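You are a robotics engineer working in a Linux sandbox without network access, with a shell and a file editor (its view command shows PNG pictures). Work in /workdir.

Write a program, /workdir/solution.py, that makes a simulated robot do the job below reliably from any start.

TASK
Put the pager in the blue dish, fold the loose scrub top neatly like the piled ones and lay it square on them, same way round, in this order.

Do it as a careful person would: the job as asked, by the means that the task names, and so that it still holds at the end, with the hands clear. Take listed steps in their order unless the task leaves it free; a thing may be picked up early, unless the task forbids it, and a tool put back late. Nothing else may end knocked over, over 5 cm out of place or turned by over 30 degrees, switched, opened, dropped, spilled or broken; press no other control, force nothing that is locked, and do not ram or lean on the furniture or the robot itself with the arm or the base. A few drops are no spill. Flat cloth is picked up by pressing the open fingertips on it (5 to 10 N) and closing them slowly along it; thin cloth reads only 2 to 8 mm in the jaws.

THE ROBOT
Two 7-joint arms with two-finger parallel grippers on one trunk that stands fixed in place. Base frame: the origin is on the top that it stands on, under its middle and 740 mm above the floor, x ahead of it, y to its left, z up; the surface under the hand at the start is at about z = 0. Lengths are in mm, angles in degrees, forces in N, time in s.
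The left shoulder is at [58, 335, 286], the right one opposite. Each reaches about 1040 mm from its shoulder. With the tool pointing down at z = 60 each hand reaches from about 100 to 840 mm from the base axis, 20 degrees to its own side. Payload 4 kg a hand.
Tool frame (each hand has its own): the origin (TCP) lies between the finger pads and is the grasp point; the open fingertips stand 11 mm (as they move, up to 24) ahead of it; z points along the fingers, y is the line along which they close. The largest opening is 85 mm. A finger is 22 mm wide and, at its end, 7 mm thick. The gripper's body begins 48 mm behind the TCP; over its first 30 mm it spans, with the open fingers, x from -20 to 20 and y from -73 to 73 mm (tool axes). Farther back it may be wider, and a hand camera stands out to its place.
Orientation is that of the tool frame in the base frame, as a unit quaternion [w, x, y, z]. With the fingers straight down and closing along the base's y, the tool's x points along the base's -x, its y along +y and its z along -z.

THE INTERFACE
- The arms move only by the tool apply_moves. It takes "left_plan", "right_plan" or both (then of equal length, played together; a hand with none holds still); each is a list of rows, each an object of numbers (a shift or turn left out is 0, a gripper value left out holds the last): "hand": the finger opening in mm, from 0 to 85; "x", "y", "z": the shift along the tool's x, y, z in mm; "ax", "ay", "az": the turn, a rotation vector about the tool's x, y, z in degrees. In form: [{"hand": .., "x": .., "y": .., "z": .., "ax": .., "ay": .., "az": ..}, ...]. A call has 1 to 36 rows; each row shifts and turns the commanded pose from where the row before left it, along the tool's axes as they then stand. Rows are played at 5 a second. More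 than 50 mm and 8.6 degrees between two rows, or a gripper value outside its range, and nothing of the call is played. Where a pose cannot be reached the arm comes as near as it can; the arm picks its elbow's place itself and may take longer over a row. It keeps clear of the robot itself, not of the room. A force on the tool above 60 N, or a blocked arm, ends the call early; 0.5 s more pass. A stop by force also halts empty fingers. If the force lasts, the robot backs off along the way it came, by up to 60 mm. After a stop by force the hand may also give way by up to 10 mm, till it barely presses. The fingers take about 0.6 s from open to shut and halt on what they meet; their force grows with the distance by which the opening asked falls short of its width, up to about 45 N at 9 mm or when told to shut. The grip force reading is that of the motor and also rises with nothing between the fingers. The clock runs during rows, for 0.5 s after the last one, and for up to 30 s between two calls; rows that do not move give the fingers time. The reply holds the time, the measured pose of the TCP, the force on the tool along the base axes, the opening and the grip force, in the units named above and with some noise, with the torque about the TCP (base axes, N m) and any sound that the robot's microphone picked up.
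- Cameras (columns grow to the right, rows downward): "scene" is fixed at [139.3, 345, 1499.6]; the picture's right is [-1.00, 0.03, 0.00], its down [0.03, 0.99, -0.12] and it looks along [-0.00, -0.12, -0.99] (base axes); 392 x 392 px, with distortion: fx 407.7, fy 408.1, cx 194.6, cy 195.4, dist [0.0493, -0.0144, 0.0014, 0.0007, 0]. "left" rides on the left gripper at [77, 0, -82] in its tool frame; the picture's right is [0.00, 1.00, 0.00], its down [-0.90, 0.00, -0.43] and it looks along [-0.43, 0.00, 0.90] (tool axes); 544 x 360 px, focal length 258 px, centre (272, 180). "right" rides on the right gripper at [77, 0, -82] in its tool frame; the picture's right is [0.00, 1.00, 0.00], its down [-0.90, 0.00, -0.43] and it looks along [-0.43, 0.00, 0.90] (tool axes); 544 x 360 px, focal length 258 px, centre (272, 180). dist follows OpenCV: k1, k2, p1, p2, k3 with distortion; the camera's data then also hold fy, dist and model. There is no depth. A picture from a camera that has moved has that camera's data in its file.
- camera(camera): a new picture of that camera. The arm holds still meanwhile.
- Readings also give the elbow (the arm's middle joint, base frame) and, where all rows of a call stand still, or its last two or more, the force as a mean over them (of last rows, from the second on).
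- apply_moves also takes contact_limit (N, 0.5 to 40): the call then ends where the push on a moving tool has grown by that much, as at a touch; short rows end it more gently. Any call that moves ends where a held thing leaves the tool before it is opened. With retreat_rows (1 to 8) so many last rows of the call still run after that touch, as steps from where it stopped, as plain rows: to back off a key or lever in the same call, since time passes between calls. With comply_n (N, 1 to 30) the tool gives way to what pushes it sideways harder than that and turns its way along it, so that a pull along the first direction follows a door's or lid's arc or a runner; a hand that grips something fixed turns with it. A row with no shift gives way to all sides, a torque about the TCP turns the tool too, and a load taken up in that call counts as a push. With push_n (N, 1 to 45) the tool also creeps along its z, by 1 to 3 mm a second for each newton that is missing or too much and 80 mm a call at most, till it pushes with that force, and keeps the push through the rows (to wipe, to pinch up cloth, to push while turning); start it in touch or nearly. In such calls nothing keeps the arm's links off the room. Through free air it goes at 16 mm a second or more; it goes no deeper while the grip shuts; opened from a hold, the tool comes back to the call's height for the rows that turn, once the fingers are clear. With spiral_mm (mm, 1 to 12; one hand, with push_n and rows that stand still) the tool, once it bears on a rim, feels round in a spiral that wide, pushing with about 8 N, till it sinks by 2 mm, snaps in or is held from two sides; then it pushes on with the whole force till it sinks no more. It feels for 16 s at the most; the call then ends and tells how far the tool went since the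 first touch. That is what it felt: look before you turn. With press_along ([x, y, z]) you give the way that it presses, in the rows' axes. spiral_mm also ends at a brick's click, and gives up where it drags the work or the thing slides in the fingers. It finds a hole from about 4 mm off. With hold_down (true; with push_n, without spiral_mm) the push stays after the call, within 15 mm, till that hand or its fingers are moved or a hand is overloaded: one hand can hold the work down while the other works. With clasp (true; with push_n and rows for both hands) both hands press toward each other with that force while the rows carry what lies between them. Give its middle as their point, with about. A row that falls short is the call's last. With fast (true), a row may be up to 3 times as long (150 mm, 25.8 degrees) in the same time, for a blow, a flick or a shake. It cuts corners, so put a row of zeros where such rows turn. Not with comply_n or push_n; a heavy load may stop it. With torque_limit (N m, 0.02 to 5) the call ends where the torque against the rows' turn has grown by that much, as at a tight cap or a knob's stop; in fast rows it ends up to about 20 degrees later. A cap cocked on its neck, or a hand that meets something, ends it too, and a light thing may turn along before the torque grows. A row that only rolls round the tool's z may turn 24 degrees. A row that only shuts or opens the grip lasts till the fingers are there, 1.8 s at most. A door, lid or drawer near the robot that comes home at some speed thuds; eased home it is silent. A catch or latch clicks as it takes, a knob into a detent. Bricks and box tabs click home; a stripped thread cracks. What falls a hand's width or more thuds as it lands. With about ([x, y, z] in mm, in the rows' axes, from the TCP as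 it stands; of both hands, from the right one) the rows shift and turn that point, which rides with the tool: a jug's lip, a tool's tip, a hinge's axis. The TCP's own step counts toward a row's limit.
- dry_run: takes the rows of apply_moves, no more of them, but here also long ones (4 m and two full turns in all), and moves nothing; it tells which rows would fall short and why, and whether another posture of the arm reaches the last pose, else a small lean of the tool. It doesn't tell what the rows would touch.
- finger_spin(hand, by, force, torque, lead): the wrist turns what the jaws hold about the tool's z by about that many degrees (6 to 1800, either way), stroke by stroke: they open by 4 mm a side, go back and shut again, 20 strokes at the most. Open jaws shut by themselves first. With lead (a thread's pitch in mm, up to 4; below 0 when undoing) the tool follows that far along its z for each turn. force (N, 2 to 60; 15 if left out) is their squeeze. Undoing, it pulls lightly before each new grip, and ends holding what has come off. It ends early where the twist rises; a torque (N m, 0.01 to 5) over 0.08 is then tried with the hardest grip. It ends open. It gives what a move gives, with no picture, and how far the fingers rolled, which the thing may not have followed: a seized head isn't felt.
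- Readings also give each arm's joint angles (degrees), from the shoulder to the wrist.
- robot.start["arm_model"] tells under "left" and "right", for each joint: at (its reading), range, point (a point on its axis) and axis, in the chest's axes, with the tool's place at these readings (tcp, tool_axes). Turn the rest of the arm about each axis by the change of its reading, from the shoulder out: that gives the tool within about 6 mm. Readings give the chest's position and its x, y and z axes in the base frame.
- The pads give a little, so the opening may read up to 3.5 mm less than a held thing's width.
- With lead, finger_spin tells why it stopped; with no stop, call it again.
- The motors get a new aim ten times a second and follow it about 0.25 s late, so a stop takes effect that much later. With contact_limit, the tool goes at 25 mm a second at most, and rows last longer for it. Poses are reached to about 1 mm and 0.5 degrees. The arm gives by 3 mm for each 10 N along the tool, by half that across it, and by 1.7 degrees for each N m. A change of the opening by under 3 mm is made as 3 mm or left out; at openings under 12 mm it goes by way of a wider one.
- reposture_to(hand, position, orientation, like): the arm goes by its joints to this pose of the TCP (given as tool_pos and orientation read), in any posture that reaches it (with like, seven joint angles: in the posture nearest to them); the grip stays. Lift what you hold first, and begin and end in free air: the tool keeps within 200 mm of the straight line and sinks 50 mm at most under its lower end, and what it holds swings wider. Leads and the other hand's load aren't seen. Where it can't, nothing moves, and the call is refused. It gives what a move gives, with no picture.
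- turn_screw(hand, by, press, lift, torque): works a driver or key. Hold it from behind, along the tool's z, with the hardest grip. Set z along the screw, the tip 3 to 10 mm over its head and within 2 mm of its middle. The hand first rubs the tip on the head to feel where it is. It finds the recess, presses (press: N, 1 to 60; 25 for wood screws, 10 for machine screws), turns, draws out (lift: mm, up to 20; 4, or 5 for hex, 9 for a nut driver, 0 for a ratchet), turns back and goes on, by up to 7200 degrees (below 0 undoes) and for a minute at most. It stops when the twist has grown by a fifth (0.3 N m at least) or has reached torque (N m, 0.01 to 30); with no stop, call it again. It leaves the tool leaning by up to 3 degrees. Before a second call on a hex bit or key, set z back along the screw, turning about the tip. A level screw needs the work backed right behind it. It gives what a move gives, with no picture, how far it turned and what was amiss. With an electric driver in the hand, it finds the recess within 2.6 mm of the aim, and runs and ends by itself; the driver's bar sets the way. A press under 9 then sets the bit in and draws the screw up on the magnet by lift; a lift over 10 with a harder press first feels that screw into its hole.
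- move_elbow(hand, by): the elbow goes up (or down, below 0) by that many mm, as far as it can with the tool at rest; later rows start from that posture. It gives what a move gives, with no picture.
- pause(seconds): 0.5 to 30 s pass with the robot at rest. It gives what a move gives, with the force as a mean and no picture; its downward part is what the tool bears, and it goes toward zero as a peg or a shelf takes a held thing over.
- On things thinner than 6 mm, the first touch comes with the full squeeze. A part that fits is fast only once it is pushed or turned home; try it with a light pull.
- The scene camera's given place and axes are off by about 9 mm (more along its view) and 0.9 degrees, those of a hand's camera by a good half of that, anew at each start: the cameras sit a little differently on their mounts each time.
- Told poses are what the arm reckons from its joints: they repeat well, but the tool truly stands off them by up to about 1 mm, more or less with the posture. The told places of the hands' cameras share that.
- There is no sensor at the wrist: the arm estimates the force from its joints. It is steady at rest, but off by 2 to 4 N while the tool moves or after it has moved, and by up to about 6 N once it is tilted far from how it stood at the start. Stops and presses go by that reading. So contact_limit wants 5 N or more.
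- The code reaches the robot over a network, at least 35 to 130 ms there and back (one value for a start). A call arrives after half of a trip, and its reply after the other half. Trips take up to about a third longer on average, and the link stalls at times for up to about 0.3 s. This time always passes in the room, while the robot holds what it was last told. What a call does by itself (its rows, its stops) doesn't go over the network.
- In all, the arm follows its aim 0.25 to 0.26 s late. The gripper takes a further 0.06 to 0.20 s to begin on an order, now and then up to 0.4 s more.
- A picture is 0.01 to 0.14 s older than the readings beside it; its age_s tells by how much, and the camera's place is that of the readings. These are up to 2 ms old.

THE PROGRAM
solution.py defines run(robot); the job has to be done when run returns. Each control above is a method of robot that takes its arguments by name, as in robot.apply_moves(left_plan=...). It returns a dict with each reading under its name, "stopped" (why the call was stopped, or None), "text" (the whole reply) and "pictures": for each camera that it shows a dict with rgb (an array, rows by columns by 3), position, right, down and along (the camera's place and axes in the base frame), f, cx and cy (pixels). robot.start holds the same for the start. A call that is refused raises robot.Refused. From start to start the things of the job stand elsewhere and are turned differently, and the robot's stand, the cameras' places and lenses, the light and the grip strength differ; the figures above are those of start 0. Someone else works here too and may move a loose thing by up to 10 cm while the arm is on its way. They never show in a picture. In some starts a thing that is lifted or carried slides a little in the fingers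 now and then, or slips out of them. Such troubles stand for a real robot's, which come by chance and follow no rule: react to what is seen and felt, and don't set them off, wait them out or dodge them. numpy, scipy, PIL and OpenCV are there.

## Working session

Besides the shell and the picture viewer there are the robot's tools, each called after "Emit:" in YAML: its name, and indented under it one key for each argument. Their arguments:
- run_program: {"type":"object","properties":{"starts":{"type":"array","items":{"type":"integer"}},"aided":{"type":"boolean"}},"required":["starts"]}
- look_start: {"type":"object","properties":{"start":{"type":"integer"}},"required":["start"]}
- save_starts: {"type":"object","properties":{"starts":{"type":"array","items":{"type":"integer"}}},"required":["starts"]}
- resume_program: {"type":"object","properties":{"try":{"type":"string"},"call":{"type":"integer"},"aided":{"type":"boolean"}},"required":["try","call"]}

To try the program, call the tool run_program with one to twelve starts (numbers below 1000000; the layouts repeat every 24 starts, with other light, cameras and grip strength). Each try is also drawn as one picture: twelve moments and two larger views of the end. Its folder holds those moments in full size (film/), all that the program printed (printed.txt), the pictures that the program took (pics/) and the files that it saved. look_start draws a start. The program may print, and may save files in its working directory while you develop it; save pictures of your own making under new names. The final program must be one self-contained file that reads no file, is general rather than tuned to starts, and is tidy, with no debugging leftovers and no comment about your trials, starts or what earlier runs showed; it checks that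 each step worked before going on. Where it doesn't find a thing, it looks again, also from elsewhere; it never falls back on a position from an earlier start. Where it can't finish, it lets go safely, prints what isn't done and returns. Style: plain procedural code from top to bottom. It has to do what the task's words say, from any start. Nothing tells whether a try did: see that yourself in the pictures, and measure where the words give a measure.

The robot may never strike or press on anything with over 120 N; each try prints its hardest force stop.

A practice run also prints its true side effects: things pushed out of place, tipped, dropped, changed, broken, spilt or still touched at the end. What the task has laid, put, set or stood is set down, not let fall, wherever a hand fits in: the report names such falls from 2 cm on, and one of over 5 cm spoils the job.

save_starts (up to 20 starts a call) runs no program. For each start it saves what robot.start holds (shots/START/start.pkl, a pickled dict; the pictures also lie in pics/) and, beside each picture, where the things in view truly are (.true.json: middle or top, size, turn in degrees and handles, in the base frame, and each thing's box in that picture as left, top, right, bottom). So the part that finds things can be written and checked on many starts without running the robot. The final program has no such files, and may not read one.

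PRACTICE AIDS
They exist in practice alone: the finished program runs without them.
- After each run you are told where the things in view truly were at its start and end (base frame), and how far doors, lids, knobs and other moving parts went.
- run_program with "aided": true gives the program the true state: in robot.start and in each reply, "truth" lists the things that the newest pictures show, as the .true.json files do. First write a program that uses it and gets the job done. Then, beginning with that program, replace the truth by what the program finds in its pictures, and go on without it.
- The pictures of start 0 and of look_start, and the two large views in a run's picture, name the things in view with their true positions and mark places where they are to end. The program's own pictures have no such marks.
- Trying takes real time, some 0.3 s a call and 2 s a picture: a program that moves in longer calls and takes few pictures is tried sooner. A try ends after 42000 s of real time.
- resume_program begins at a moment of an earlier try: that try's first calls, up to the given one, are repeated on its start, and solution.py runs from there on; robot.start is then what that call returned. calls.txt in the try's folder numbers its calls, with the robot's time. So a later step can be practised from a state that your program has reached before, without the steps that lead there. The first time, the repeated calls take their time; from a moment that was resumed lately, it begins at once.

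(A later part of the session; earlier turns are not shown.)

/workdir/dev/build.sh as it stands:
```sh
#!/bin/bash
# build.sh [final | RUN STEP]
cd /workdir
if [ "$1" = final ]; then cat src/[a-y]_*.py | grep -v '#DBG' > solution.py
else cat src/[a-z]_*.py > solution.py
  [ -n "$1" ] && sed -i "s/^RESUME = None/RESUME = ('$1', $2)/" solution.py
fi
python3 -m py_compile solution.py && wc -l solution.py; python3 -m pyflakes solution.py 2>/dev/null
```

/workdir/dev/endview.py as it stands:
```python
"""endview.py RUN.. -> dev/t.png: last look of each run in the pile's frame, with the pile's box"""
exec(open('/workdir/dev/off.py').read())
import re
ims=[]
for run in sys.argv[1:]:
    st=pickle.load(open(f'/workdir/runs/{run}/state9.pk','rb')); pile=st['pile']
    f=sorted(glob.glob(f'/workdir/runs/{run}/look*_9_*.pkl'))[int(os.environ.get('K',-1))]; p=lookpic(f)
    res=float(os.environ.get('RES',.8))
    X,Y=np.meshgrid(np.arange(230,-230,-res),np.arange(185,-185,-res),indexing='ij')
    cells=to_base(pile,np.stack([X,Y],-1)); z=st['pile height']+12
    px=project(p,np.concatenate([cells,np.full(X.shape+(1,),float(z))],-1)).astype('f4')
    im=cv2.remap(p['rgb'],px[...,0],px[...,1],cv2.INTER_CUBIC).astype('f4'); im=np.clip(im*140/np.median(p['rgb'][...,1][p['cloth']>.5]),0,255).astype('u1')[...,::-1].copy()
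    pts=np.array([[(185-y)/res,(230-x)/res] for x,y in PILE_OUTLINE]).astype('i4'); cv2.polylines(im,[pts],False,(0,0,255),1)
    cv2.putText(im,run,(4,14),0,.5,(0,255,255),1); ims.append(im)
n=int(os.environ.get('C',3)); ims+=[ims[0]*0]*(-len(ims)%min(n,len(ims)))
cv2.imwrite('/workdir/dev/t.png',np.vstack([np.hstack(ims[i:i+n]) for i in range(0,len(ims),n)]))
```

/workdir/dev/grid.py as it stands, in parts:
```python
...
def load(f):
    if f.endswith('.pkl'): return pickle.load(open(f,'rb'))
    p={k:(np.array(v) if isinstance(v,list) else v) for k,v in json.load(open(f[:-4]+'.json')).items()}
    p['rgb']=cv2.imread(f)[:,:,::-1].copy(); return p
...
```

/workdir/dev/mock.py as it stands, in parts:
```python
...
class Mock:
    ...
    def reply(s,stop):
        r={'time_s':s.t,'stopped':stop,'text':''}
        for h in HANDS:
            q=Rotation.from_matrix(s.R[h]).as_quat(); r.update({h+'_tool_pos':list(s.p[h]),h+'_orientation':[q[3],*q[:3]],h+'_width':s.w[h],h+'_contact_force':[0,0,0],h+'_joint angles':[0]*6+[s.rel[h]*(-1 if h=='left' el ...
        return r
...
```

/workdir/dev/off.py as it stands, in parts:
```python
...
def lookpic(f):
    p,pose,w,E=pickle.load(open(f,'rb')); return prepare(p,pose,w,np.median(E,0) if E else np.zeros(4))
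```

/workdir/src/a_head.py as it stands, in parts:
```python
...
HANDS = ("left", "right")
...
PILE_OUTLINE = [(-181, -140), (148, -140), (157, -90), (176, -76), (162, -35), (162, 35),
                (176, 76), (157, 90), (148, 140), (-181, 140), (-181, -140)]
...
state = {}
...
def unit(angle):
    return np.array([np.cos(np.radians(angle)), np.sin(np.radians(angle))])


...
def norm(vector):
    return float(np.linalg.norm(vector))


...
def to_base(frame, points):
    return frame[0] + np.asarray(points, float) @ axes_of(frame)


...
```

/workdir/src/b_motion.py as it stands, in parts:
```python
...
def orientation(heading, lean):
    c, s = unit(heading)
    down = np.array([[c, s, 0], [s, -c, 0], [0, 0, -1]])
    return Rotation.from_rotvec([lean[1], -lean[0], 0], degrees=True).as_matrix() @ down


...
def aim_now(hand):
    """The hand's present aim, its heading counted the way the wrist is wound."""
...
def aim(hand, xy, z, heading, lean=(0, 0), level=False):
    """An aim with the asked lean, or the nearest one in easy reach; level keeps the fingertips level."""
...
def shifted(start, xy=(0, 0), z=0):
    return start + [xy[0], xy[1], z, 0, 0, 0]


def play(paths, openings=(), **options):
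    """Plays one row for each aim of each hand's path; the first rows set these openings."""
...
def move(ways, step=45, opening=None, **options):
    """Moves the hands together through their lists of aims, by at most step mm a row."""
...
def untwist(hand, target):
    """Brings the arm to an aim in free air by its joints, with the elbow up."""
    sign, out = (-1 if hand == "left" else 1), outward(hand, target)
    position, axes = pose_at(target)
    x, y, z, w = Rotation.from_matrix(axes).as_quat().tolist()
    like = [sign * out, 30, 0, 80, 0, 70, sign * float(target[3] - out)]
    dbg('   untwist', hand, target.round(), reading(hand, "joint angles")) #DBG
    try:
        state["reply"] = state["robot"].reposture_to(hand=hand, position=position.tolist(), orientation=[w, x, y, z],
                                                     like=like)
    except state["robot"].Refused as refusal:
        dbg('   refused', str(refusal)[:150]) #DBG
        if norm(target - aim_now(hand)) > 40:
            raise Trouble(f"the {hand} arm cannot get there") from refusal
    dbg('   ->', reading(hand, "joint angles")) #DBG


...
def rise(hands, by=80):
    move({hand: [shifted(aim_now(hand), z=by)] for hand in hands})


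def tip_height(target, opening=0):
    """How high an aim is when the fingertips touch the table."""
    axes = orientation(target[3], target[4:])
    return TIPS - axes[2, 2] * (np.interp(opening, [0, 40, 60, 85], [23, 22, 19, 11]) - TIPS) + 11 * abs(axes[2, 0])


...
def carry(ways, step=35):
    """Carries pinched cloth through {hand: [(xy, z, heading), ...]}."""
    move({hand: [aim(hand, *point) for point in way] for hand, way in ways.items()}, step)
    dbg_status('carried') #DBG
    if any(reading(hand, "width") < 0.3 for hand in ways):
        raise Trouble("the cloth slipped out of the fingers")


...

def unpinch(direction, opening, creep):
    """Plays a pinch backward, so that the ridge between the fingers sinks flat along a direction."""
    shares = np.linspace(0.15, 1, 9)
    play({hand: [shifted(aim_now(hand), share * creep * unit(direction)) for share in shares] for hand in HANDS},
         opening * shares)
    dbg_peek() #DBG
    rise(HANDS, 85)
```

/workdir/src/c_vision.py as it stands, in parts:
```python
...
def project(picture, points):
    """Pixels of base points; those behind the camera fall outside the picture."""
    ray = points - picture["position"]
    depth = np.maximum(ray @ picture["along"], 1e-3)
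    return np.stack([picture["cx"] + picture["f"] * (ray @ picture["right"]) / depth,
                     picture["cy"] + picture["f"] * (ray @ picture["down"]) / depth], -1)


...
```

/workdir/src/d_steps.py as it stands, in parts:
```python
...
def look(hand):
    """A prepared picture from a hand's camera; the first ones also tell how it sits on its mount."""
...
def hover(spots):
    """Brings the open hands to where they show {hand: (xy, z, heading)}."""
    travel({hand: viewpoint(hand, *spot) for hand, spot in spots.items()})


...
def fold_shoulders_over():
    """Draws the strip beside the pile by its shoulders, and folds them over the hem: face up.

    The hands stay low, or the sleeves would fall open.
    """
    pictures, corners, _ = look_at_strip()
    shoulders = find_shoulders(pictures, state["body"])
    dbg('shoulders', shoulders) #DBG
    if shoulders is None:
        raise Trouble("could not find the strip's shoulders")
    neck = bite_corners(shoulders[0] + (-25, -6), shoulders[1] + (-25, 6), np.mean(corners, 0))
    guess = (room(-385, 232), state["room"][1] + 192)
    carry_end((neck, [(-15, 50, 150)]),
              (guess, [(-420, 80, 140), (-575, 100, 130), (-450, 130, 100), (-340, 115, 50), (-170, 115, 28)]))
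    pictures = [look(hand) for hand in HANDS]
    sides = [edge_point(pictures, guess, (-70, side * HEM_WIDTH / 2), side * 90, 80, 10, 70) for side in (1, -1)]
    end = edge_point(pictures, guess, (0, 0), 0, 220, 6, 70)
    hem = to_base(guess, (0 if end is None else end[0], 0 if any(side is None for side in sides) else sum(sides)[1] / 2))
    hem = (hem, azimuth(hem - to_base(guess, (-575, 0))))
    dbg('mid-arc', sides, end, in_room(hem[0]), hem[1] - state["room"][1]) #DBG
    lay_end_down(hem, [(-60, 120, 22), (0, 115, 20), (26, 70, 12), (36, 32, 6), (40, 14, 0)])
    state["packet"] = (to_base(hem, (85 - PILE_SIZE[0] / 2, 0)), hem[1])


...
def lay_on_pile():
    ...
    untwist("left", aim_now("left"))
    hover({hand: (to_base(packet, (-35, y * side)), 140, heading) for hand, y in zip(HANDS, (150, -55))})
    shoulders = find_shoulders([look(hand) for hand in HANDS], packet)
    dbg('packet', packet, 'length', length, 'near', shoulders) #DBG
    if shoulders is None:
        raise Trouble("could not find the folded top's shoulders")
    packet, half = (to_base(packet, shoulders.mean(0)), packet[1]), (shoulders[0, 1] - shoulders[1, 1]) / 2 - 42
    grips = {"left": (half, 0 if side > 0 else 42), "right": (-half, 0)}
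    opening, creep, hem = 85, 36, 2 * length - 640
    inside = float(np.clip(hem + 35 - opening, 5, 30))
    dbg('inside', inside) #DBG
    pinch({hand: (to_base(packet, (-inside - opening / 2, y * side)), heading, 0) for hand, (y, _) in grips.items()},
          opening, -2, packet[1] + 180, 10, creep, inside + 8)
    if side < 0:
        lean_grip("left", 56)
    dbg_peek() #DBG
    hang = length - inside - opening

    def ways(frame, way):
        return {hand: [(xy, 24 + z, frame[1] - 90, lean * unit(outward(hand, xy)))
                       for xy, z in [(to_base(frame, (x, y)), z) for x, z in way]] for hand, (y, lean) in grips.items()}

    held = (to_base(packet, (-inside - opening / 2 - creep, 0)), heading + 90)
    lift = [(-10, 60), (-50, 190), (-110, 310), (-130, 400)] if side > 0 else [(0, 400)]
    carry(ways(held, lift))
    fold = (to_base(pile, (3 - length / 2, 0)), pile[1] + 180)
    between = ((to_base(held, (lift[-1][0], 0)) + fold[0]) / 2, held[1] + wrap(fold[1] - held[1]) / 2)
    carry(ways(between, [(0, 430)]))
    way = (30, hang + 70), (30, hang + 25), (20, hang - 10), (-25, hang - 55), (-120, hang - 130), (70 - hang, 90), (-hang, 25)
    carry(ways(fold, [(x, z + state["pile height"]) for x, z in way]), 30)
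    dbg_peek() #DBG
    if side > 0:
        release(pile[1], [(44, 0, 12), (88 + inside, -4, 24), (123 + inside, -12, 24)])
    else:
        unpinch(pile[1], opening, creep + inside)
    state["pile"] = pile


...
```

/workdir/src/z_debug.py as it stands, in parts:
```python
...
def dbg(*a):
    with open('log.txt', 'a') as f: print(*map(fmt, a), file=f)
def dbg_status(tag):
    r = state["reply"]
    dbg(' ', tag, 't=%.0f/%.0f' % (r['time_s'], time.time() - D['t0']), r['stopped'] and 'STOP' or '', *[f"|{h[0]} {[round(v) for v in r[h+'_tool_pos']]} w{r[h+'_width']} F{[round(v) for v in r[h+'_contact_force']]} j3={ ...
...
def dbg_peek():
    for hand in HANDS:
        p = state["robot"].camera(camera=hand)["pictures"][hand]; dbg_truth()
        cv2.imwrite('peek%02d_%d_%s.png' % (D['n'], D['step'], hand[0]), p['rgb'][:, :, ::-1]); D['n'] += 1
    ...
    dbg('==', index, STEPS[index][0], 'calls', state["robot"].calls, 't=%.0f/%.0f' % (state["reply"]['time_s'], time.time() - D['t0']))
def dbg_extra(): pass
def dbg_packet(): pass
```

View /workdir/dev/t.png

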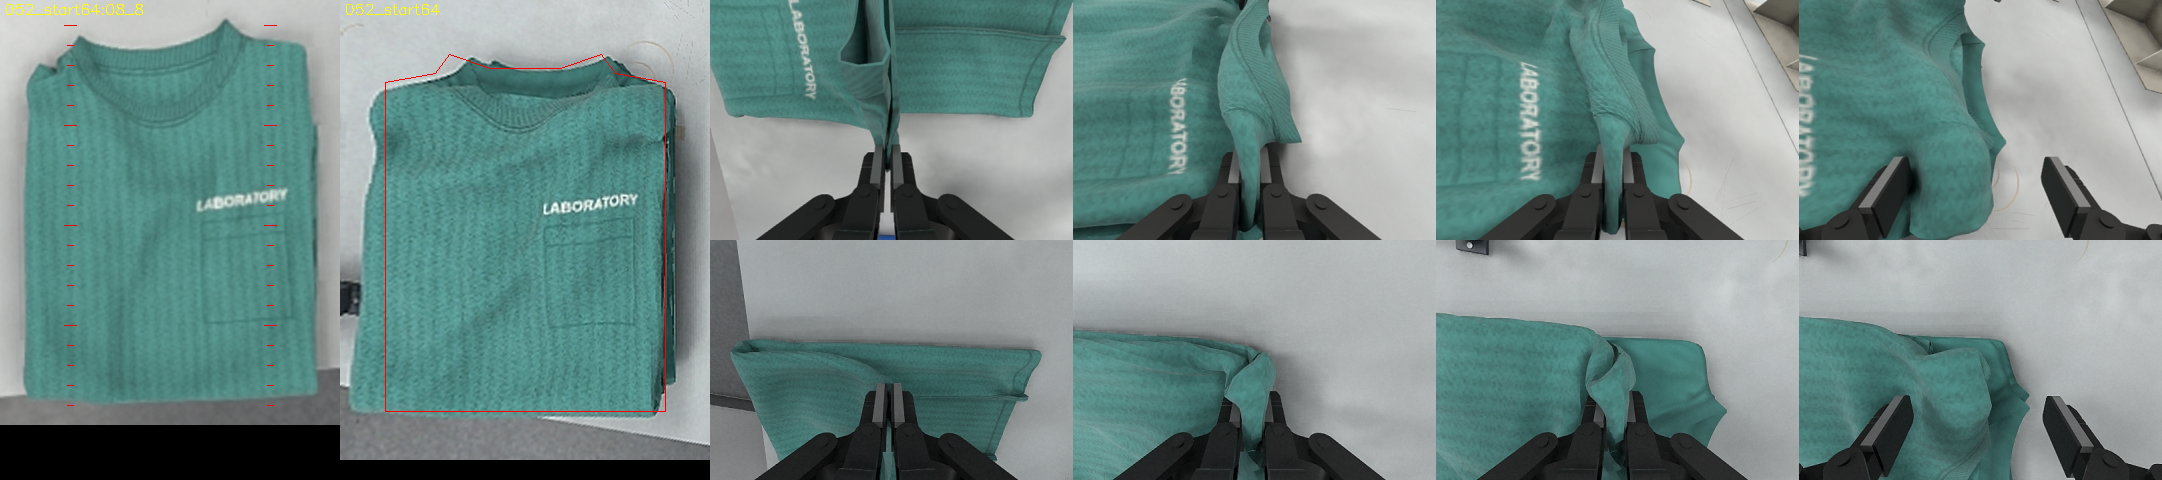

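```bash
cd /workdir
python3 - <<'EOF'
p='src/d_steps.py'; s=open(p).read()
s=s.replace("""    inside = float(np.clip(hem + 35 - opening, 5, 30))
""","""    inside = float(np.clip(hem + 35 - opening, *((5, 30) if side > 0 else (26, 36))))
""")
s=s.replace("10, creep, inside + 8)","10, creep, inside + 8 if side > 0 else 0)")
s=s.replace("""    way = (30, hang + 70), (30, hang + 25), (20, hang - 10), (-25, hang - 55), (-120, hang - 130), (70 - hang, 90), (-hang, 25)
    carry(ways(fold, [(x, z + state["pile height"]) for x, z in way]), 30)
""","""    fold, z = (to_base(fold, (0, 0 if side > 0 else 12)), fold[1]), state["pile height"]
    way = (30, hang + 70), (30, hang + 25), (20, hang - 10), (-25, hang - 55)
    carry(ways(fold, np.add(way, (0, z))), 30)
    fold = (to_base(pile, (3 - length / 2, 0)), pile[1] + 180)
    way = (-120, hang - 130), (70 - hang, 90), (-hang, 25) if side > 0 else (8 - hang, 50)
    carry(ways(fold, np.add(way, (0, z))), 30)
""")
s=s.replace("unpinch(pile[1], opening, creep + inside)","unpinch(pile[1], opening, z)")
open(p,'w').write(s)
p='src/b_motion.py'; s=open(p).read()
i=s.index('def unpinch')
s=s[:i]+'''def unpinch(direction, opening, floor):
    """Sets pinched ridges down with their feet toward a direction, and draws them flat by the finger on that side."""
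    way, paths, shares = unit(direction), {}, np.linspace(0.12, 1, 12)

    def dip(target):
        closing = orientation(target[3], target[4:])[:, 1]
        return -closing[2] * np.sign(closing[:2] @ way)

    for hand in HANDS:
        start = aim_now(hand)
        turn = np.array([0, 0, 0, 1, 0, 0] if norm(start[4:]) > 40 else [0, 0, 0, 0, *way])
        tilted = min((start + angle * turn for angle in range(-25, 26)), key=lambda target: abs(dip(target) - 0.17))
        paths[hand] = [shifted(tilted, (share * (opening / 2 + 24) - 26) * way, floor + 7 - 3 * share - start[2]
                               + tip_height(tilted, share * opening) + share * opening / 2 * dip(tilted))
                       for share in shares]
    move({hand: path[:1] for hand, path in paths.items()}, 10)
    dbg_status('down'); dbg_peek() #DBG
    play(paths, opening * shares)
    dbg_status('drawn'); dbg_peek() #DBG
    rise(HANDS, 70)
'''
open(p,'w').write(s)
s=open('dev/mock.py').read()
print([l for l in s.splitlines() if 'def ' in l])
EOF
sed -n 1,60p dev/mock.py | cut -c1-170
```

```text
['def w(p): return to_base(W,p)', 'def wf(p,a): return (w(p),W[1]+a)', '    def __init__(s):', '    def reply(s,stop):', '    def apply_moves(s,contact_limit=None,push_n=None,**plans):', '    def camera(s,camera):', "        def at(z): return pic['position'][:2]+ray[...,:2]*((z-pic['position'][2])/np.minimum(ray[...,2],-1e-3))[...,None]", '        def poly(fr,pts,z,c):']
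exec(open('/workdir/dev/off.py').read())
os.makedirs('/tmp/mock',exist_ok=True); os.chdir('/tmp/mock')
B=len(sys.argv)>1 and sys.argv[1]=='B'
W=(np.array([230,-540.]) if B else np.zeros(2),44.6 if B else 0)
def w(p): return to_base(W,p)
def wf(p,a): return (w(p),W[1]+a)
SC=dict(pile=wf((370,-320),184),dish=wf((390,640),150),pager=wf((170,-70),83),top=wf((513,298),0))
if B:
    L=int(sys.argv[2]); T=truth(L); p=T.get('folded teal scrub top49'); d=T.get('blue dish') or {3:dict(centre=[124,208],yaw=150),16:dict(centre=[76,154],yaw=146),19:dict
    W=(456*unit(44.8)-598*unit(44.8),44.8)
    SC=dict(pile=(np.array(p['centre'][:2]),p['yaw']+90),dish=(np.array(d['centre'][:2]),d['yaw']+90),pager=(np.array([440,-450.]),20),top=(np.array(T['teal scrub top']['
exec(os.environ.get('SC',''))
class Mock:
    class Refused(Exception): pass
    def __init__(s):
        s.p={'left':np.array([442,624,279.]),'right':np.array([375,23,295.])}; s.R={h:orientation(180,(0,0)) for h in HANDS}
        s.w={h:85.2 for h in HANDS}; s.t=0; s.rel={'left':140,'right':133}; s.start=s.reply(None); s.held=None
    def reply(s,stop):
        r={'time_s':s.t,'stopped':stop,'text':''}
        for h in HANDS:
            q=Rotation.from_matrix(s.R[h]).as_quat(); r.update({h+'_tool_pos':list(s.p[h]),h+'_orientation':[q[3],*q[:3]],h+'_width':s.w[h],h+'_contact_force':[0,0,0],h+'
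        return r
    def apply_moves(s,contact_limit=None,push_n=None,**plans):
        stop=None; assert len({len(v) for v in plans.values()})==1
        for k,rows in plans.items():
            h=k[:-5]; assert 1<=len(rows)<=36; worst=0; ml=0; mr=0
            for r in rows:
                d=np.array([r['x'],r['y'],r['z']]); a=np.array([r['ax'],r['ay'],r['az']]); assert norm(d)<=50 and norm(a)<=8.6
                s.p[h]=s.p[h]+s.R[h]@d; s.R[h]=s.R[h]@Rotation.from_rotvec(a,degrees=True).as_matrix()
                if 'hand' in r:
                    assert 0<=r['hand']<=85; s.w[h]=max(r['hand'],4)
                    if r['hand']==37: s.w[h]=45; s.held=h
                    elif s.held==h: s.held=None; SC['pager']=(s.p[h][:2].copy(),azimuth(s.R[h][:,0]))
                ln=np.degrees(np.arccos(np.clip(-s.R[h][2,2],-1,1)))*unit(azimuth(s.R[h][:,2])); hd=-azimuth(orientation(0,ln).T@s.R[h][:,0])
                s.rel[h]+=wrap(hd-outward(h,s.p[h])-s.rel[h]); worst=max(worst,strain(h,s.p[h],ln[None])[0]); ml=max(ml,norm(ln)); mr=max(mr,abs(s.rel[h]))
                if contact_limit and D['step']==2 and s.p[h][2]<72: stop='contact'; break
            if worst>2500 or ml>25 or mr>160: print('      !',h,s.p[h].round(),'strain',round(worst**.5),'lean',round(ml),ln.round(),'rel',round(mr))
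        s.t+=len(rows)*.2+.5; return s.reply(stop)
    def camera(s,camera):
        h=camera; A=s.R[h]@TC; pic=dict(position=s.p[h]+s.R[h]@[77,0,-82.],right=A[:,0],down=A[:,1],along=A[:,2],f=258.,cx=272.,cy=180.)
        v,u=np.mgrid[:360,:544]; ray=A[:,2]+((u-272)/258)[...,None]*A[:,0]+((v-180)/258)[...,None]*A[:,1]
        def at(z): return pic['position'][:2]+ray[...,:2]*((z-pic['position'][2])/np.minimum(ray[...,2],-1e-3))[...,None]
        im=np.full((360,544,3),190,'u1'); im[to_local(W,at(0))[...,0]>598]=90
        def poly(fr,pts,z,c):
            m=np.zeros((1600,1600),'u1'); cv2.fillPoly(m,[np.round(np.array(pts)+800).astype('i4')],1)
            L=(to_local(fr,at(z))+800).astype('f4'); im[cv2.remap(m,L[...,0],L[...,1],cv2.INTER_NEAREST)>0]=c
        teal=(70,150,140); st=D['step']; b=state.get('body'); text=lambda fr,c,z:poly((to_base(fr,c),fr[1]),rectangle((12,100)),z,(240,240,240))
        if st<=3:
            poly(SC['top'],neck_outline(-364,120)+[(-300,200),(-380,-260),(-281,-290)],4,teal); text(SC['top'],LETTERING,6)
            if s.w['left']<10: poly((to_base(SC['top'],(-140,-380)),SC['top'][1]+65),[(0,0),(400,0),(0,220)],2,teal)
        if st==4: poly(b,neck_outline(-190,220)+[(-660,220),(-660,-200)],4,teal)
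        if st==5: poly(b,neck_outline(-310,135)+[(-660,135),(-660,-250),(-263,-250),(-280,-310)],4,teal)
        if st==6:
            if s.w['left']<10: b=(to_base((room(-382,230),state['room'][1]+8),(660,0)),state['room'][1]+8) if B else (to_base(b,(-268,6)),b[1])
            poly(b,neck_outline(-141,141)+[(-660,136),(-660,-136)],6,teal)
        if st==8: poly((to_base(state['packet'],(165,0)),state['packet'][1]),neck_outline(-141,141)+[(-352,138),(-352,-138)],12,teal)
        poly(SC['dish'],rectangle(DISH_SIZE),20,(20,60,170)); poly(SC['pile'],PILE_OUTLINE,50,teal); text(SC['pile'],(-16,-72),60)
        if not s.held:
            poly(SC['pager'],rectangle(PAGER_SIZE),20,(30,30,30)); poly((to_base(SC['pager'],(0,7)),SC['pager'][1]),rectangle((60,20)),20,(175,195,150))
        pic['rgb']=im; return {'pictures':{h:pic}}
```

```bash
cd /workdir; python3 - <<'EOF'
p='src/b_motion.py'; s=open(p).read()
assert 'def dip' in s
s=s.replace("(share * (opening / 2 + 24) - 26)","(share * (opening / 2 + 36) - 27)")
open(p,'w').write(s)
s=open('dev/mock.py').read()
if 'reposture_to' not in s:
    s=s.replace("    def camera(s,camera):","""    def reposture_to(s,hand,position,orientation,like):
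        w,x,y,z=orientation; s.p[hand]=np.array(position); s.R[hand]=Rotation.from_quat([x,y,z,w]).as_matrix(); return s.reply(None)
    def camera(s,camera):""")
    open('dev/mock.py','w').write(s)
EOF
dev/build.sh 046_start64 6; python3 dev/mock.py B 16 2>&1 | tail -14 | cut -c1-160;  python3 dev/mock.py 2>&1 | tail -2 | cut -c1-200; dev/build.sh 046_start64 6
```

```text
1269 solution.py
      ! right [ 912. -384.  265.] strain 0 lean 50 [36. -2.] rel 44
  carried t=169/6  |l [751, -257, 263] w4 F[0, 0, 0] j3=0 |r [912, -384, 265] w4 F[0, 0, 0] j3=0
      ! left [ 639. -430.  124.] strain 0 lean 55 [ 33. -43.] rel 17
      ! right [ 805. -560.  132.] strain 0 lean 34 [16. -2.] rel 32
  carried t=171/6  |l [639, -430, 124] w4 F[0, 0, 0] j3=0 |r [805, -560, 132] w4 F[0, 0, 0] j3=0
      ! left [ 649. -416.   88.] strain 0 lean 55 [ 33. -43.] rel 12
  down t=173/6  |l [649, -416, 88] w4 F[0, 0, 0] j3=0 |r [815, -546, 90] w4 F[0, 0, 0] j3=0
      ! left [ 609. -472.   83.] strain 0 lean 55 [ 33. -43.] rel 9
  drawn t=176/6  |l [609, -472, 83] w85.0 F[0, 0, 0] j3=0 |r [775, -602, 83] w85.0 F[0, 0, 0] j3=0
      ! left [ 609. -472.  153.] strain 0 lean 55 [ 33. -43.] rel 5
== 9 checking that it lies square calls 109 t=177/6
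      ! left [384. -22. 300.] strain 0 lean 53 [-0. -0.] rel 40
lettering [-4.4 -2.8] 0.02135 overhang [-12.6   3.3]
The pager is in the dish and the folded top lies on the pile.
lettering [-7.2  2.7] 0.007102 overhang [-9.8 -3.1]
The pager is in the dish and the folded top lies on the pile.
1269 solution.py
```

```bash
cd /workdir; python3 - <<'EOF'
p='src/b_motion.py'; s=open(p).read()
s=s.replace("""        start = aim_now(hand)
        turn = np.array(""","""        start = aim_now(hand)
        start[4:] = aim(hand, start[:2] + 45 * way, floor + 35, start[3], start[4:])[4:]
        turn = np.array(""")
open(p,'w').write(s)
EOF
dev/build.sh 046_start64 6; python3 dev/mock.py B 16 2>&1 | tail -9 | cut -c1-160; dev/build.sh 046_start64 6
```

```text
1270 solution.py
      ! left [ 649. -415.   87.] strain 0 lean 59 [ 35. -47.] rel 12
  down t=173/5  |l [649, -415, 87] w4 F[0, 0, 0] j3=0 |r [815, -546, 90] w4 F[0, 0, 0] j3=0
      ! left [ 609. -471.   82.] strain 0 lean 59 [ 35. -47.] rel 9
  drawn t=176/5  |l [609, -471, 82] w85.0 F[0, 0, 0] j3=0 |r [775, -602, 83] w85.0 F[0, 0, 0] j3=0
      ! left [ 609. -471.  152.] strain 0 lean 59 [ 35. -47.] rel 5
== 9 checking that it lies square calls 109 t=177/5
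      ! left [384. -22. 300.] strain 0 lean 57 [0. 0.] rel 40
lettering [-4.4 -2.8] 0.02135 overhang [-12.6   3.3]
The pager is in the dish and the folded top lies on the pile.
1270 solution.py
```

Emit:
resume_program:
  try: "046_start64"
  call: 63
  aided: true

```text
start 64: the program ran to its end; ended at 257 s after 50 calls; force stops 0; side effects: none; picture: runs/053_start64/film.png
truly, at the start (base frame, mm): pager middle [467.0, -474.0, 10.0], turned 148.0 degrees; dish top [76.0, 154.0, 4.0], turned 146.0 degrees; teal scrub top middle [306.0, -88.0, 7.0], its own corners (two of the hem, then the upper outer ends) [[390.0, 183.0, 2.0], [561.0, -282.0, 2.0], [565.0, -262.0, 5.0], [228.0, -79.0, 9.0]], the middle of its top edge [397.0, 83.0, 6.0], 49% lying open; folded teal scrub top middle [765.0, -453.0, 49.0], turned 144.0 degrees; folded teal scrub top middle [759.0, -459.0, 29.0], turned 145.0 degrees; folded teal scrub top middle [762.0, -469.0, 9.0], turned 142.0 degrees
truly, at the end (base frame, mm): teal scrub top middle [783.0, -436.0, 73.0], its own corners (two of the hem, then the upper outer ends) [[764.0, -541.0, 85.0], [680.0, -480.0, 83.0], [782.0, -503.0, 86.0], [805.0, -459.0, 63.0]], the middle of its top edge [690.0, -555.0, 62.0], 29% lying open; folded teal scrub top middle [765.0, -453.0, 49.0], turned 144.0 degrees; folded teal scrub top middle [759.0, -459.0, 29.0], turned 145.0 degrees; folded teal scrub top middle [762.0, -469.0, 9.0], turned 142.0 degrees
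The pager is in the dish and the folded top lies on the pile.
```

```bash
cd /workdir; R=$(ls runs | tail -1); cut -c1-200 runs/$R/log.txt | tail -25; cat > dev/bv2.sh <<'EOF'
#!/bin/bash
# bv2.sh RUN : end view + the step-8 peeks (left on top, right below)
cd /workdir; RES=1.0 python3 dev/endview.py $1 >/dev/null 2>&1 || python3 -c "import cv2,numpy as np; cv2.imwrite('dev/t.png',np.zeros((460,370,3),'u1'))"; python3 - <<PY
import cv2,glob,numpy as np
R='runs/$1/'; pad=lambda m,h,w: cv2.copyMakeBorder(m[:h,:w],0,max(0,h-m.shape[0]),0,max(0,w-m.shape[1]),0)
ims=[cv2.resize(cv2.imread(f)[:,60:484],(283,240),interpolation=cv2.INTER_AREA) for f in sorted(glob.glob(R+'peek*_8_*'))][-8:]
cv2.imwrite('dev/t.png',np.hstack([pad(cv2.imread('dev/t.png'),480,370),np.vstack([np.hstack(ims[0::2]),np.hstack(ims[1::2])])]))
PY
EOF
chmod +x dev/bv2.sh; dev/bv2.sh $R
```

```text
packet ([ 400.9 -229.4] -138.7) length 351.7 near [[   1.5  145.5]
 [   6.5 -141.5]]
inside 26
  pinch t=223/561  |l [408, -94, 32] w9.2 F[0, -2, 8] j3=14 |r [541, -244, 32] w9.7 F[-2, 0, 8] j3=-15
  leaned t=231/741  |l [400, -76, 28] w8.4 F[0, -1, 12] j3=5 |r [541, -244, 32] w9.7 F[-2, 1, 7] j3=-16
   TRUE H- (508 -215 24) H+ (439 -125 25) T+ (512 -191 17) T- (544 -138 7) neck (444 -206 2) top 47
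   CORNERS ((-159 -147 21) (108 -141 15) (99 136 1) (-157 138 25)) neck (135 3) H ((93 52) (85 -60)) 0.25
   SHORT left 7.9 1 [411. -88. 424. -49.  27. -32.] (37.5 3.6 -12.8 97.7 1 37.7 -1.6)
  carried t=234/813  |l [405, -79, 412] w8.4 F[0, -1, 1] j3=-13 |r [545, -240, 421] w9.2 F[-2, 1, -1] j3=-17
  carried t=237/869  |l [586, -162, 450] w8.4 F[0, -2, 1] j3=-12 |r [739, -308, 452] w9.2 F[0, 2, -1] j3=-16
  carried t=241/959  |l [746, -257, 261] w8.4 F[2, -1, 2] j3=-6 |r [913, -385, 263] w9.2 F[0, 2, -1] j3=-16
  carried t=245/1037  |l [639, -432, 122] w8.4 F[1, -1, 2] j3=-5 |r [806, -563, 132] w9.2 F[0, 2, 0] j3=-18
   TRUE H- (772 -538 111) H+ (687 -472 111) T+ (784 -502 89) T- (804 -458 63) neck (731 -515 64) top 147
   SHORT left 8.3 1 [ 659. -431.   96.  -60.   36.  -47.] (49.6 75.2 -5.5 42.8 15.8 2.3 -3.3)
   SHORT right 6.9 0.6 [ 821. -549.   90.  -35.   18.    0.] (-22.8 68.6 -18.6 32.5 13.6 63.4 -21.4)
  down t=246/1081  |l [647, -420, 94] w8.4 F[-1, -1, 7] j3=-6 |r [815, -551, 96] w9.2 F[-4, 0, 7] j3=-19
   TRUE H- (783 -523 81) H+ (689 -464 92) T+ (787 -497 78) T- (805 -458 63) neck (728 -518 64) top 112
   SHORT left 7.1 0.6 [ 618. -487.   91.  -60.   36.  -47.] (56.6 80.6 1.7 31.1 13.3 10 -8.5)
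  drawn t=250/1155  |l [612, -469, 78] w86.1 F[2, 2, 6] j3=2 |r [777, -602, 77] w85.3 F[2, 3, 3] j3=-20
   TRUE H- (763 -543 82) H+ (678 -482 82) T+ (781 -504 88) T- (804 -459 63) neck (693 -552 63) top 99
   TRUE H- (763 -543 82) H+ (678 -482 82) T+ (781 -504 88) T- (804 -459 63) neck (693 -552 63) top 99
== 9 checking that it lies square calls 48 t=251/1180
   TRUE H- (764 -541 85) H+ (680 -480 83) T+ (782 -503 86) T- (805 -459 63) neck (690 -555 62) top 106
   CORNERS ((-180 152 72) (-185 -137 71) (134 -147 59) (136 121 60)) neck (124 -1) H ((70 50) (69 -53)) 0.29
lettering [27.7  5.9] 10.31 overhang [ 5.9 28.5]
```

View /workdir/dev/t.png

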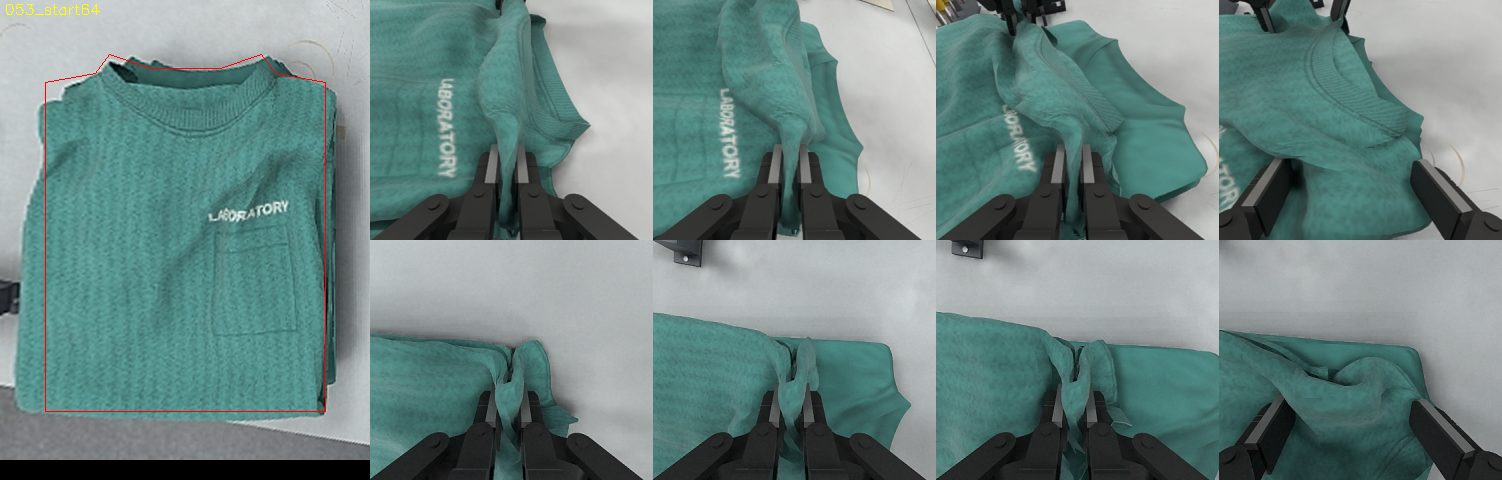

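```bash
cd /workdir
python3 - <<'EOF'
p='src/d_steps.py'; s=open(p).read()
s=s.replace("[(-60, 120, 22), (0, 115, 20), (26, 70, 12), (36, 32, 6), (40, 14, 0)]","[(-70, 120, 24), (-12, 115, 20), (14, 70, 12), (24, 32, 6), (28, 14, 0)]")
s=s.replace("""    opening, creep, hem = 85, 36, 2 * length - 640
    inside = float(np.clip(hem + 35 - opening, *((5, 30) if side > 0 else (26, 36))))
    dbg('inside', inside) #DBG
""","""    reach = 2 * length - 605
    opening = 85 if side > 0 else float(np.clip(reach - 26, 54, 85))
    inside, creep = float(np.clip(reach - opening, 5 if side > 0 else 26, 30)), opening / 2 - 6.5
    dbg('inside', inside, 'opening', opening) #DBG
""")
s=s.replace("unpinch(pile[1], opening, z)","unpinch(pile[1], min(85, opening + 8), z)")
open(p,'w').write(s)
EOF
dev/build.sh 046_start64 6; python3 dev/mock.py B 16 2>&1 | tail -2 | cut -c1-160; dev/build.sh 046_start64 6
```

```text
1271 solution.py
lettering [-4.4 -2.9] -0.00971 overhang [-12.6   3.3]
The pager is in the dish and the folded top lies on the pile.
1271 solution.py
```

Emit:
resume_program:
  try: "046_start64"
  call: 63
  aided: true

```text
start 64: the program ran to its end; ended at 256 s after 50 calls; force stops 0; side effects: none; picture: runs/054_start64/film.png
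truly, at the start (base frame, mm): pager middle [467.0, -474.0, 10.0], turned 148.0 degrees; dish top [76.0, 154.0, 4.0], turned 146.0 degrees; teal scrub top middle [306.0, -88.0, 7.0], its own corners (two of the hem, then the upper outer ends) [[390.0, 183.0, 2.0], [561.0, -282.0, 2.0], [565.0, -262.0, 5.0], [228.0, -79.0, 9.0]], the middle of its top edge [397.0, 83.0, 6.0], 49% lying open; folded teal scrub top middle [765.0, -453.0, 49.0], turned 144.0 degrees; folded teal scrub top middle [759.0, -459.0, 29.0], turned 145.0 degrees; folded teal scrub top middle [762.0, -469.0, 9.0], turned 142.0 degrees
truly, at the end (base frame, mm): teal scrub top middle [812.0, -439.0, 76.0], its own corners (two of the hem, then the upper outer ends) [[765.0, -550.0, 62.0], [823.0, -452.0, 61.0], [760.0, -440.0, 60.0], [831.0, -451.0, 64.0]], the middle of its top edge [672.0, -576.0, 61.0], 29% lying open; folded teal scrub top middle [765.0, -453.0, 49.0], turned 144.0 degrees; folded teal scrub top middle [759.0, -459.0, 29.0], turned 145.0 degrees; folded teal scrub top middle [762.0, -469.0, 9.0], turned 142.0 degrees
Stopped: the top does not lie square on the pile. Not done: checking that it lies square.
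```

```bash
cd /workdir; R=$(ls runs | tail -1); cut -c1-200 runs/$R/log.txt | tail -31 | grep -v "carried\|untwist\|->"; dev/bv2.sh $R
```

```text
  slid t=201/460  |l [648, -36, 26] w60.5 F[-1, 0, 1] j3=3 |r [479, -161, 26] w60.9 F[-1, 0, 3] j3=-42
== 8 laying it on the pile calls 19 t=202/473
   TRUE H- (491 -228 15) H+ (420 -138 7) T+ (512 -188 17) T- (556 -120 15) neck (406 -211 2) top 39
   CORNERS ((-161 -159 11) (178 -147 8) (161 121 1) (-168 123 17)) neck (167 -17) H ((114 51) (108 -63)) 0.3
pile [ 770.4 -454.6] 234.4
pile [ 756.8 -453.7] 234.3
  packet L 369 W 285 284 [[  -5.5  141.5]
 [   4.5 -134.5]]
packet ([ 406.5 -215.8] -138.8) length 347 near [[   0.5  140.5]
 [   7.5 -139.5]]
inside 26 opening 62.93
  pinch t=225/582  |l [399, -97, 31] w6.7 F[-1, -2, 9] j3=15 |r [527, -241, 32] w8.4 F[-2, 1, 7] j3=-15
  leaned t=232/706  |l [392, -78, 29] w5.7 F[-1, -2, 10] j3=5 |r [528, -241, 32] w8.4 F[-2, 1, 7] j3=-15
   TRUE H- (499 -207 15) H+ (432 -133 13) T+ (517 -185 19) T- (562 -122 16) neck (430 -208 2) top 40
   CORNERS ((-169 -147 13) (131 -135 19) (117 121 2) (-165 136 21)) neck (147 -3) H ((94 40) (96 -58)) 0.26
   TRUE H- (763 -550 92) H+ (823 -452 61) T+ (765 -432 60) T- (831 -451 65) neck (717 -543 61) top 137
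   SHORT right 6.6 0.5 [ 808. -562.   90.  -35.   17.    0.] (-24.5 67.2 -18.6 35.8 13.4 62 -20.6)
  down t=246/921  |l [638, -434, 89] w5.2 F[0, -4, 5] j3=-9 |r [802, -564, 96] w7.6 F[-1, -1, 7] j3=-19
   TRUE H- (771 -546 63) H+ (823 -452 61) T+ (765 -432 60) T- (832 -451 65) neck (715 -544 61) top 117
  drawn t=249/978  |l [604, -481, 78] w71.6 F[2, 1, 6] j3=-2 |r [766, -609, 81] w71.6 F[2, 3, 4] j3=-22
   TRUE H- (765 -550 61) H+ (823 -452 61) T+ (760 -440 60) T- (831 -451 64) neck (674 -575 61) top 117
== 9 checking that it lies square calls 48 t=250/999
   TRUE H- (765 -550 62) H+ (823 -452 61) T+ (760 -440 60) T- (831 -451 64) neck (672 -576 61) top 117
   CORNERS ((-176 160 80) (-173 -89 68) (154 -137 63) (150 126 61)) neck (152 -3) H ((77 57) (-36 47)) 0.29
lettering [24.5  9.9] 5.457 overhang [34.5 42.1]
```

View /workdir/dev/t.png

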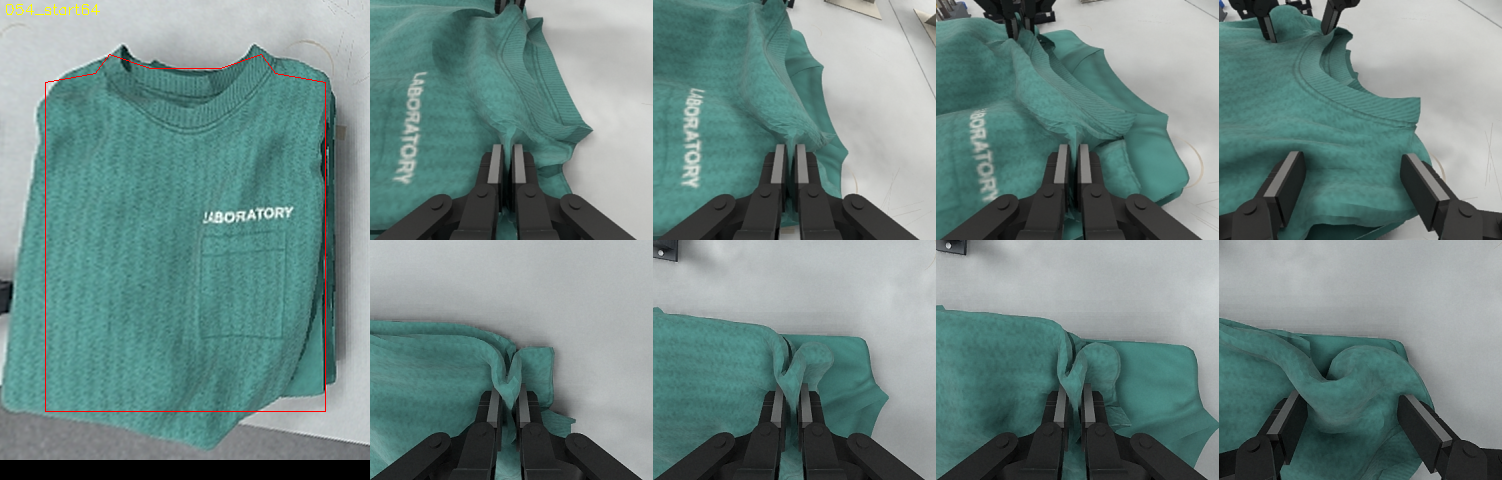

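```bash
cd /workdir
python3 - <<'EOF'
p='src/d_steps.py'; s=open(p).read()
s=s.replace("[(-70, 120, 24), (-12, 115, 20), (14, 70, 12), (24, 32, 6), (28, 14, 0)]","[(-66, 120, 24), (-6, 115, 20), (20, 70, 12), (30, 32, 6), (34, 14, 0)]")
s=s.replace("""    reach = 2 * length - 605
    opening = 85 if side > 0 else float(np.clip(reach - 26, 54, 85))
    inside, creep = float(np.clip(reach - opening, 5 if side > 0 else 26, 30)), opening / 2 - 6.5
    dbg('inside', inside, 'opening', opening) #DBG
""","""    opening, creep, hem = 85, 36, 2 * length - 640
    inside = float(np.clip(hem + 35 - opening, 5 if side > 0 else 26, 30))
    dbg('inside', inside) #DBG
""")
s=s.replace("unpinch(pile[1], min(85, opening + 8), z)","unpinch(pile[1], opening, z)")
open(p,'w').write(s)
p='src/b_motion.py'; s=open(p).read()
s=s.replace("(share * (opening / 2 + 36) - 27)","(share * (opening / 2 + 40) - 27)")
s=s.replace("""    dbg_status('drawn'); dbg_peek() #DBG
    rise(HANDS, 70)
""","""    dbg_status('drawn'); dbg_peek() #DBG
    rise(HANDS, 45)
    dbg_peek() #DBG
    for outboard in (16, -24):
        pats = {}
        for hand, side in zip(HANDS, (-1, 1)):
            start = starts[hand]
            spot = shifted(start, 24 * way + side * outboard * unit(direction + 90), floor + 11 + tip_height(start) - start[2])
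            spot = aim(hand, spot[:2], spot[2], spot[3], spot[4:])
            pats[hand] = [shifted(spot, z=z) for z in (45, 20, 10, 0, 0, 45)]
        move(pats, 25, opening=16)
        dbg_status('patted'); dbg_peek() #DBG
    rise(HANDS, 30)
""")
s=s.replace("""    for hand in HANDS:
        start = aim_now(hand)
        start[4:]""","""    starts = {hand: aim_now(hand) for hand in HANDS}
    for hand, start in starts.items():
        start[4:]""")
open(p,'w').write(s)
p='src/z_debug.py'; s=open(p).read()
s=s.replace("def dbg_extra(): pass","""def dbg_extra():
    pile = state["pile"]
    for x in (-65, 65):
        hover({"right": (to_base(pile, (x - 10, 0)), 300, pile[1] - 90)}); look("right")""")
open(p,'w').write(s)
EOF
cat dev/off.py | head -20; cat dev/endview.py
```

```text
"""offline helpers: load saved pictures through the program's own vision"""
import sys,json,glob,pickle,numpy as np,cv2,os
np.set_printoptions(precision=1,suppress=True,linewidth=200)
for f in sorted(glob.glob('/workdir/src/[a-z]_*.py')): exec(compile(open(f).read(),f,'exec'))
TC=np.array([[0,1,0],[-.9026,0,-.4305],[-.4305,0,.9026]]).T
def raw(f):
    if f.endswith('.pkl'): return pickle.load(open(f,'rb'))
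    p={k:(np.array(v) if isinstance(v,list) else v) for k,v in json.load(open(f[:-4]+'.json')).items()}
    p['rgb']=cv2.imread(f)[:,:,::-1].copy(); return p
def cam_axes(p): return np.stack([p['right'],p['down'],p['along']],1)
def mount(start,hand):
    p=start['pictures'][hand]; q=start[hand+'_orientation']; R=Rotation.from_quat([*q[1:],q[0]]).as_matrix()
    return R.T@(p['position']-np.array(start[hand+'_tool_pos'])),R.T@cam_axes(p)
def tool_of(p,m=(np.array([77,0,-82.]),TC)):
    R=cam_axes(p)@np.linalg.inv(m[1]); return p['position']-R@m[0],R
SURVEYS=[192,29,30,32,34,36,38,46,75,39,40,43]
def survey_pics(s,fix=True):
    out=[]
    for n in ('004_left','005_right'):
        p=raw(f'/workdir/runs/021_start{s}/pics/{n}.png'); pose=tool_of(p); p0=raw(f'/workdir/runs/021_start{s}/pics/000{n[3:]}.png'); e=mount_error(p0,tool_of(p0),85.2); e2=mount_error(p,pose,85.2)
"""endview.py RUN.. -> dev/t.png: last look of each run in the pile's frame, with the pile's box"""
exec(open('/workdir/dev/off.py').read())
import re
ims=[]
for run in sys.argv[1:]:
    st=pickle.load(open(f'/workdir/runs/{run}/state9.pk','rb')); pile=st['pile']
    f=sorted(glob.glob(f'/workdir/runs/{run}/look*_9_*.pkl'))[int(os.environ.get('K',-1))]; p=lookpic(f)
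    res=float(os.environ.get('RES',.8))
    X,Y=np.meshgrid(np.arange(230,-230,-res),np.arange(185,-185,-res),indexing='ij')
    cells=to_base(pile,np.stack([X,Y],-1)); z=st['pile height']+12
    px=project(p,np.concatenate([cells,np.full(X.shape+(1,),float(z))],-1)).astype('f4')
    im=cv2.remap(p['rgb'],px[...,0],px[...,1],cv2.INTER_CUBIC).astype('f4'); im=np.clip(im*140/np.median(p['rgb'][...,1][p['cloth']>.5]),0,255).astype('u1')[...,::-1].copy()
    pts=np.array([[(185-y)/res,(230-x)/res] for x,y in PILE_OUTLINE]).astype('i4'); cv2.polylines(im,[pts],False,(0,0,255),1)
    cv2.putText(im,run,(4,14),0,.5,(0,255,255),1); ims.append(im)
n=int(os.environ.get('C',3)); ims+=[ims[0]*0]*(-len(ims)%min(n,len(ims)))
cv2.imwrite('/workdir/dev/t.png',np.vstack([np.hstack(ims[i:i+n]) for i in range(0,len(ims),n)]))
```

```bash
cd /workdir; sed -i "s/os.environ.get('K',-1)/os.environ.get('K',0)/" dev/endview.py
cat > dev/height.py <<'EOF'
"""height.py RUN.. -> dev/h.png : stereo height map (mm above the pile) from the last two step-9 looks"""
exec(open('/workdir/dev/off.py').read())
ims=[]
for run in sys.argv[1:]:
    st=pickle.load(open(f'/workdir/runs/{run}/state9.pk','rb')); pile=st['pile']; z0=st['pile height']
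    P=[lookpic(f) for f in sorted(glob.glob(f'/workdir/runs/{run}/look*_9_*.pkl'))[-2:]]
    X,Y=np.meshgrid(np.arange(230,-230,-1.),np.arange(185,-185,-1.),indexing='ij'); cells=to_base(pile,np.stack([X,Y],-1))
    zs=np.arange(-12,70,1.5); S=[]; G=[]
    for z in zs:
        I=[]
        for p in P:
            px=project(p,np.concatenate([cells,np.full(X.shape+(1,),float(z+z0))],-1)).astype('f4')
            g=cv2.remap(np.log(p['rgb'].astype('f4').mean(2)+10),px[...,0],px[...,1],cv2.INTER_CUBIC); I.append(g-cv2.GaussianBlur(g,(0,0),5))
        G.append(cv2.remap(P[1]['rgb'],px[...,0],px[...,1],cv2.INTER_CUBIC))
        b=lambda a: cv2.GaussianBlur(a,(0,0),7)
        S.append(cv2.GaussianBlur(b(I[0]*I[1])/np.sqrt(b(I[0]**2)*b(I[1]**2)+1e-9),(0,0),2))
    S=np.array(S); k=S.argmax(0); H=zs[k]; ok=S.max(0)>.35
    ortho=np.take_along_axis(np.array(G),k[None,...,None],0)[0]
    inner=(abs(Y)<125)&(X>-165)&(X<130)&ok
    print(run,'height pct 5/50/95/99',np.percentile(H[inner],[5,50,95,99]),'std %.1f'%H[inner].std())
    im=cv2.applyColorMap(np.clip(H*255/50,0,255).astype('u1'),cv2.COLORMAP_JET); im[~ok]=0
    pts=np.array([[185-y,230-x] for x,y in PILE_OUTLINE]).astype('i4'); cv2.polylines(im,[pts],False,(255,255,255),1)
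    for h in range(0,51,10): cv2.putText(im,str(h),(4+h*5,452),0,.5,[int(c) for c in cv2.applyColorMap(np.array([[h*255//50]],'u1'),cv2.COLORMAP_JET)[0,0]],2)
    ims.append(im)
cv2.imwrite('/workdir/dev/h.png',np.hstack(ims))
EOF
cat > dev/eh.sh <<'EOF'
#!/bin/bash
# eh.sh RUN.. : end view + height map of each run -> dev/t.png
cd /workdir; python3 dev/height.py "$@"; C=9 RES=1.0 python3 dev/endview.py "$@"; python3 -c "
import cv2,numpy as np
cv2.imwrite('dev/t.png',np.hstack([cv2.imread('dev/t.png'),cv2.imread('dev/h.png')]))"
EOF
chmod +x dev/eh.sh; dev/build.sh 046_start64 6; python3 dev/mock.py B 16 2>&1 | tail -4 | cut -c1-160; dev/build.sh 046_start64 6
```

```text
1284 solution.py
== 9 checking that it lies square calls 118 t=182/7
      ! left [384. -22. 300.] strain 0 lean 63 [-0. -0.] rel 40
lettering [-4.4 -2.9] -0.04119 overhang [-12.6   3.3]
The pager is in the dish and the folded top lies on the pile.
1284 solution.py
```

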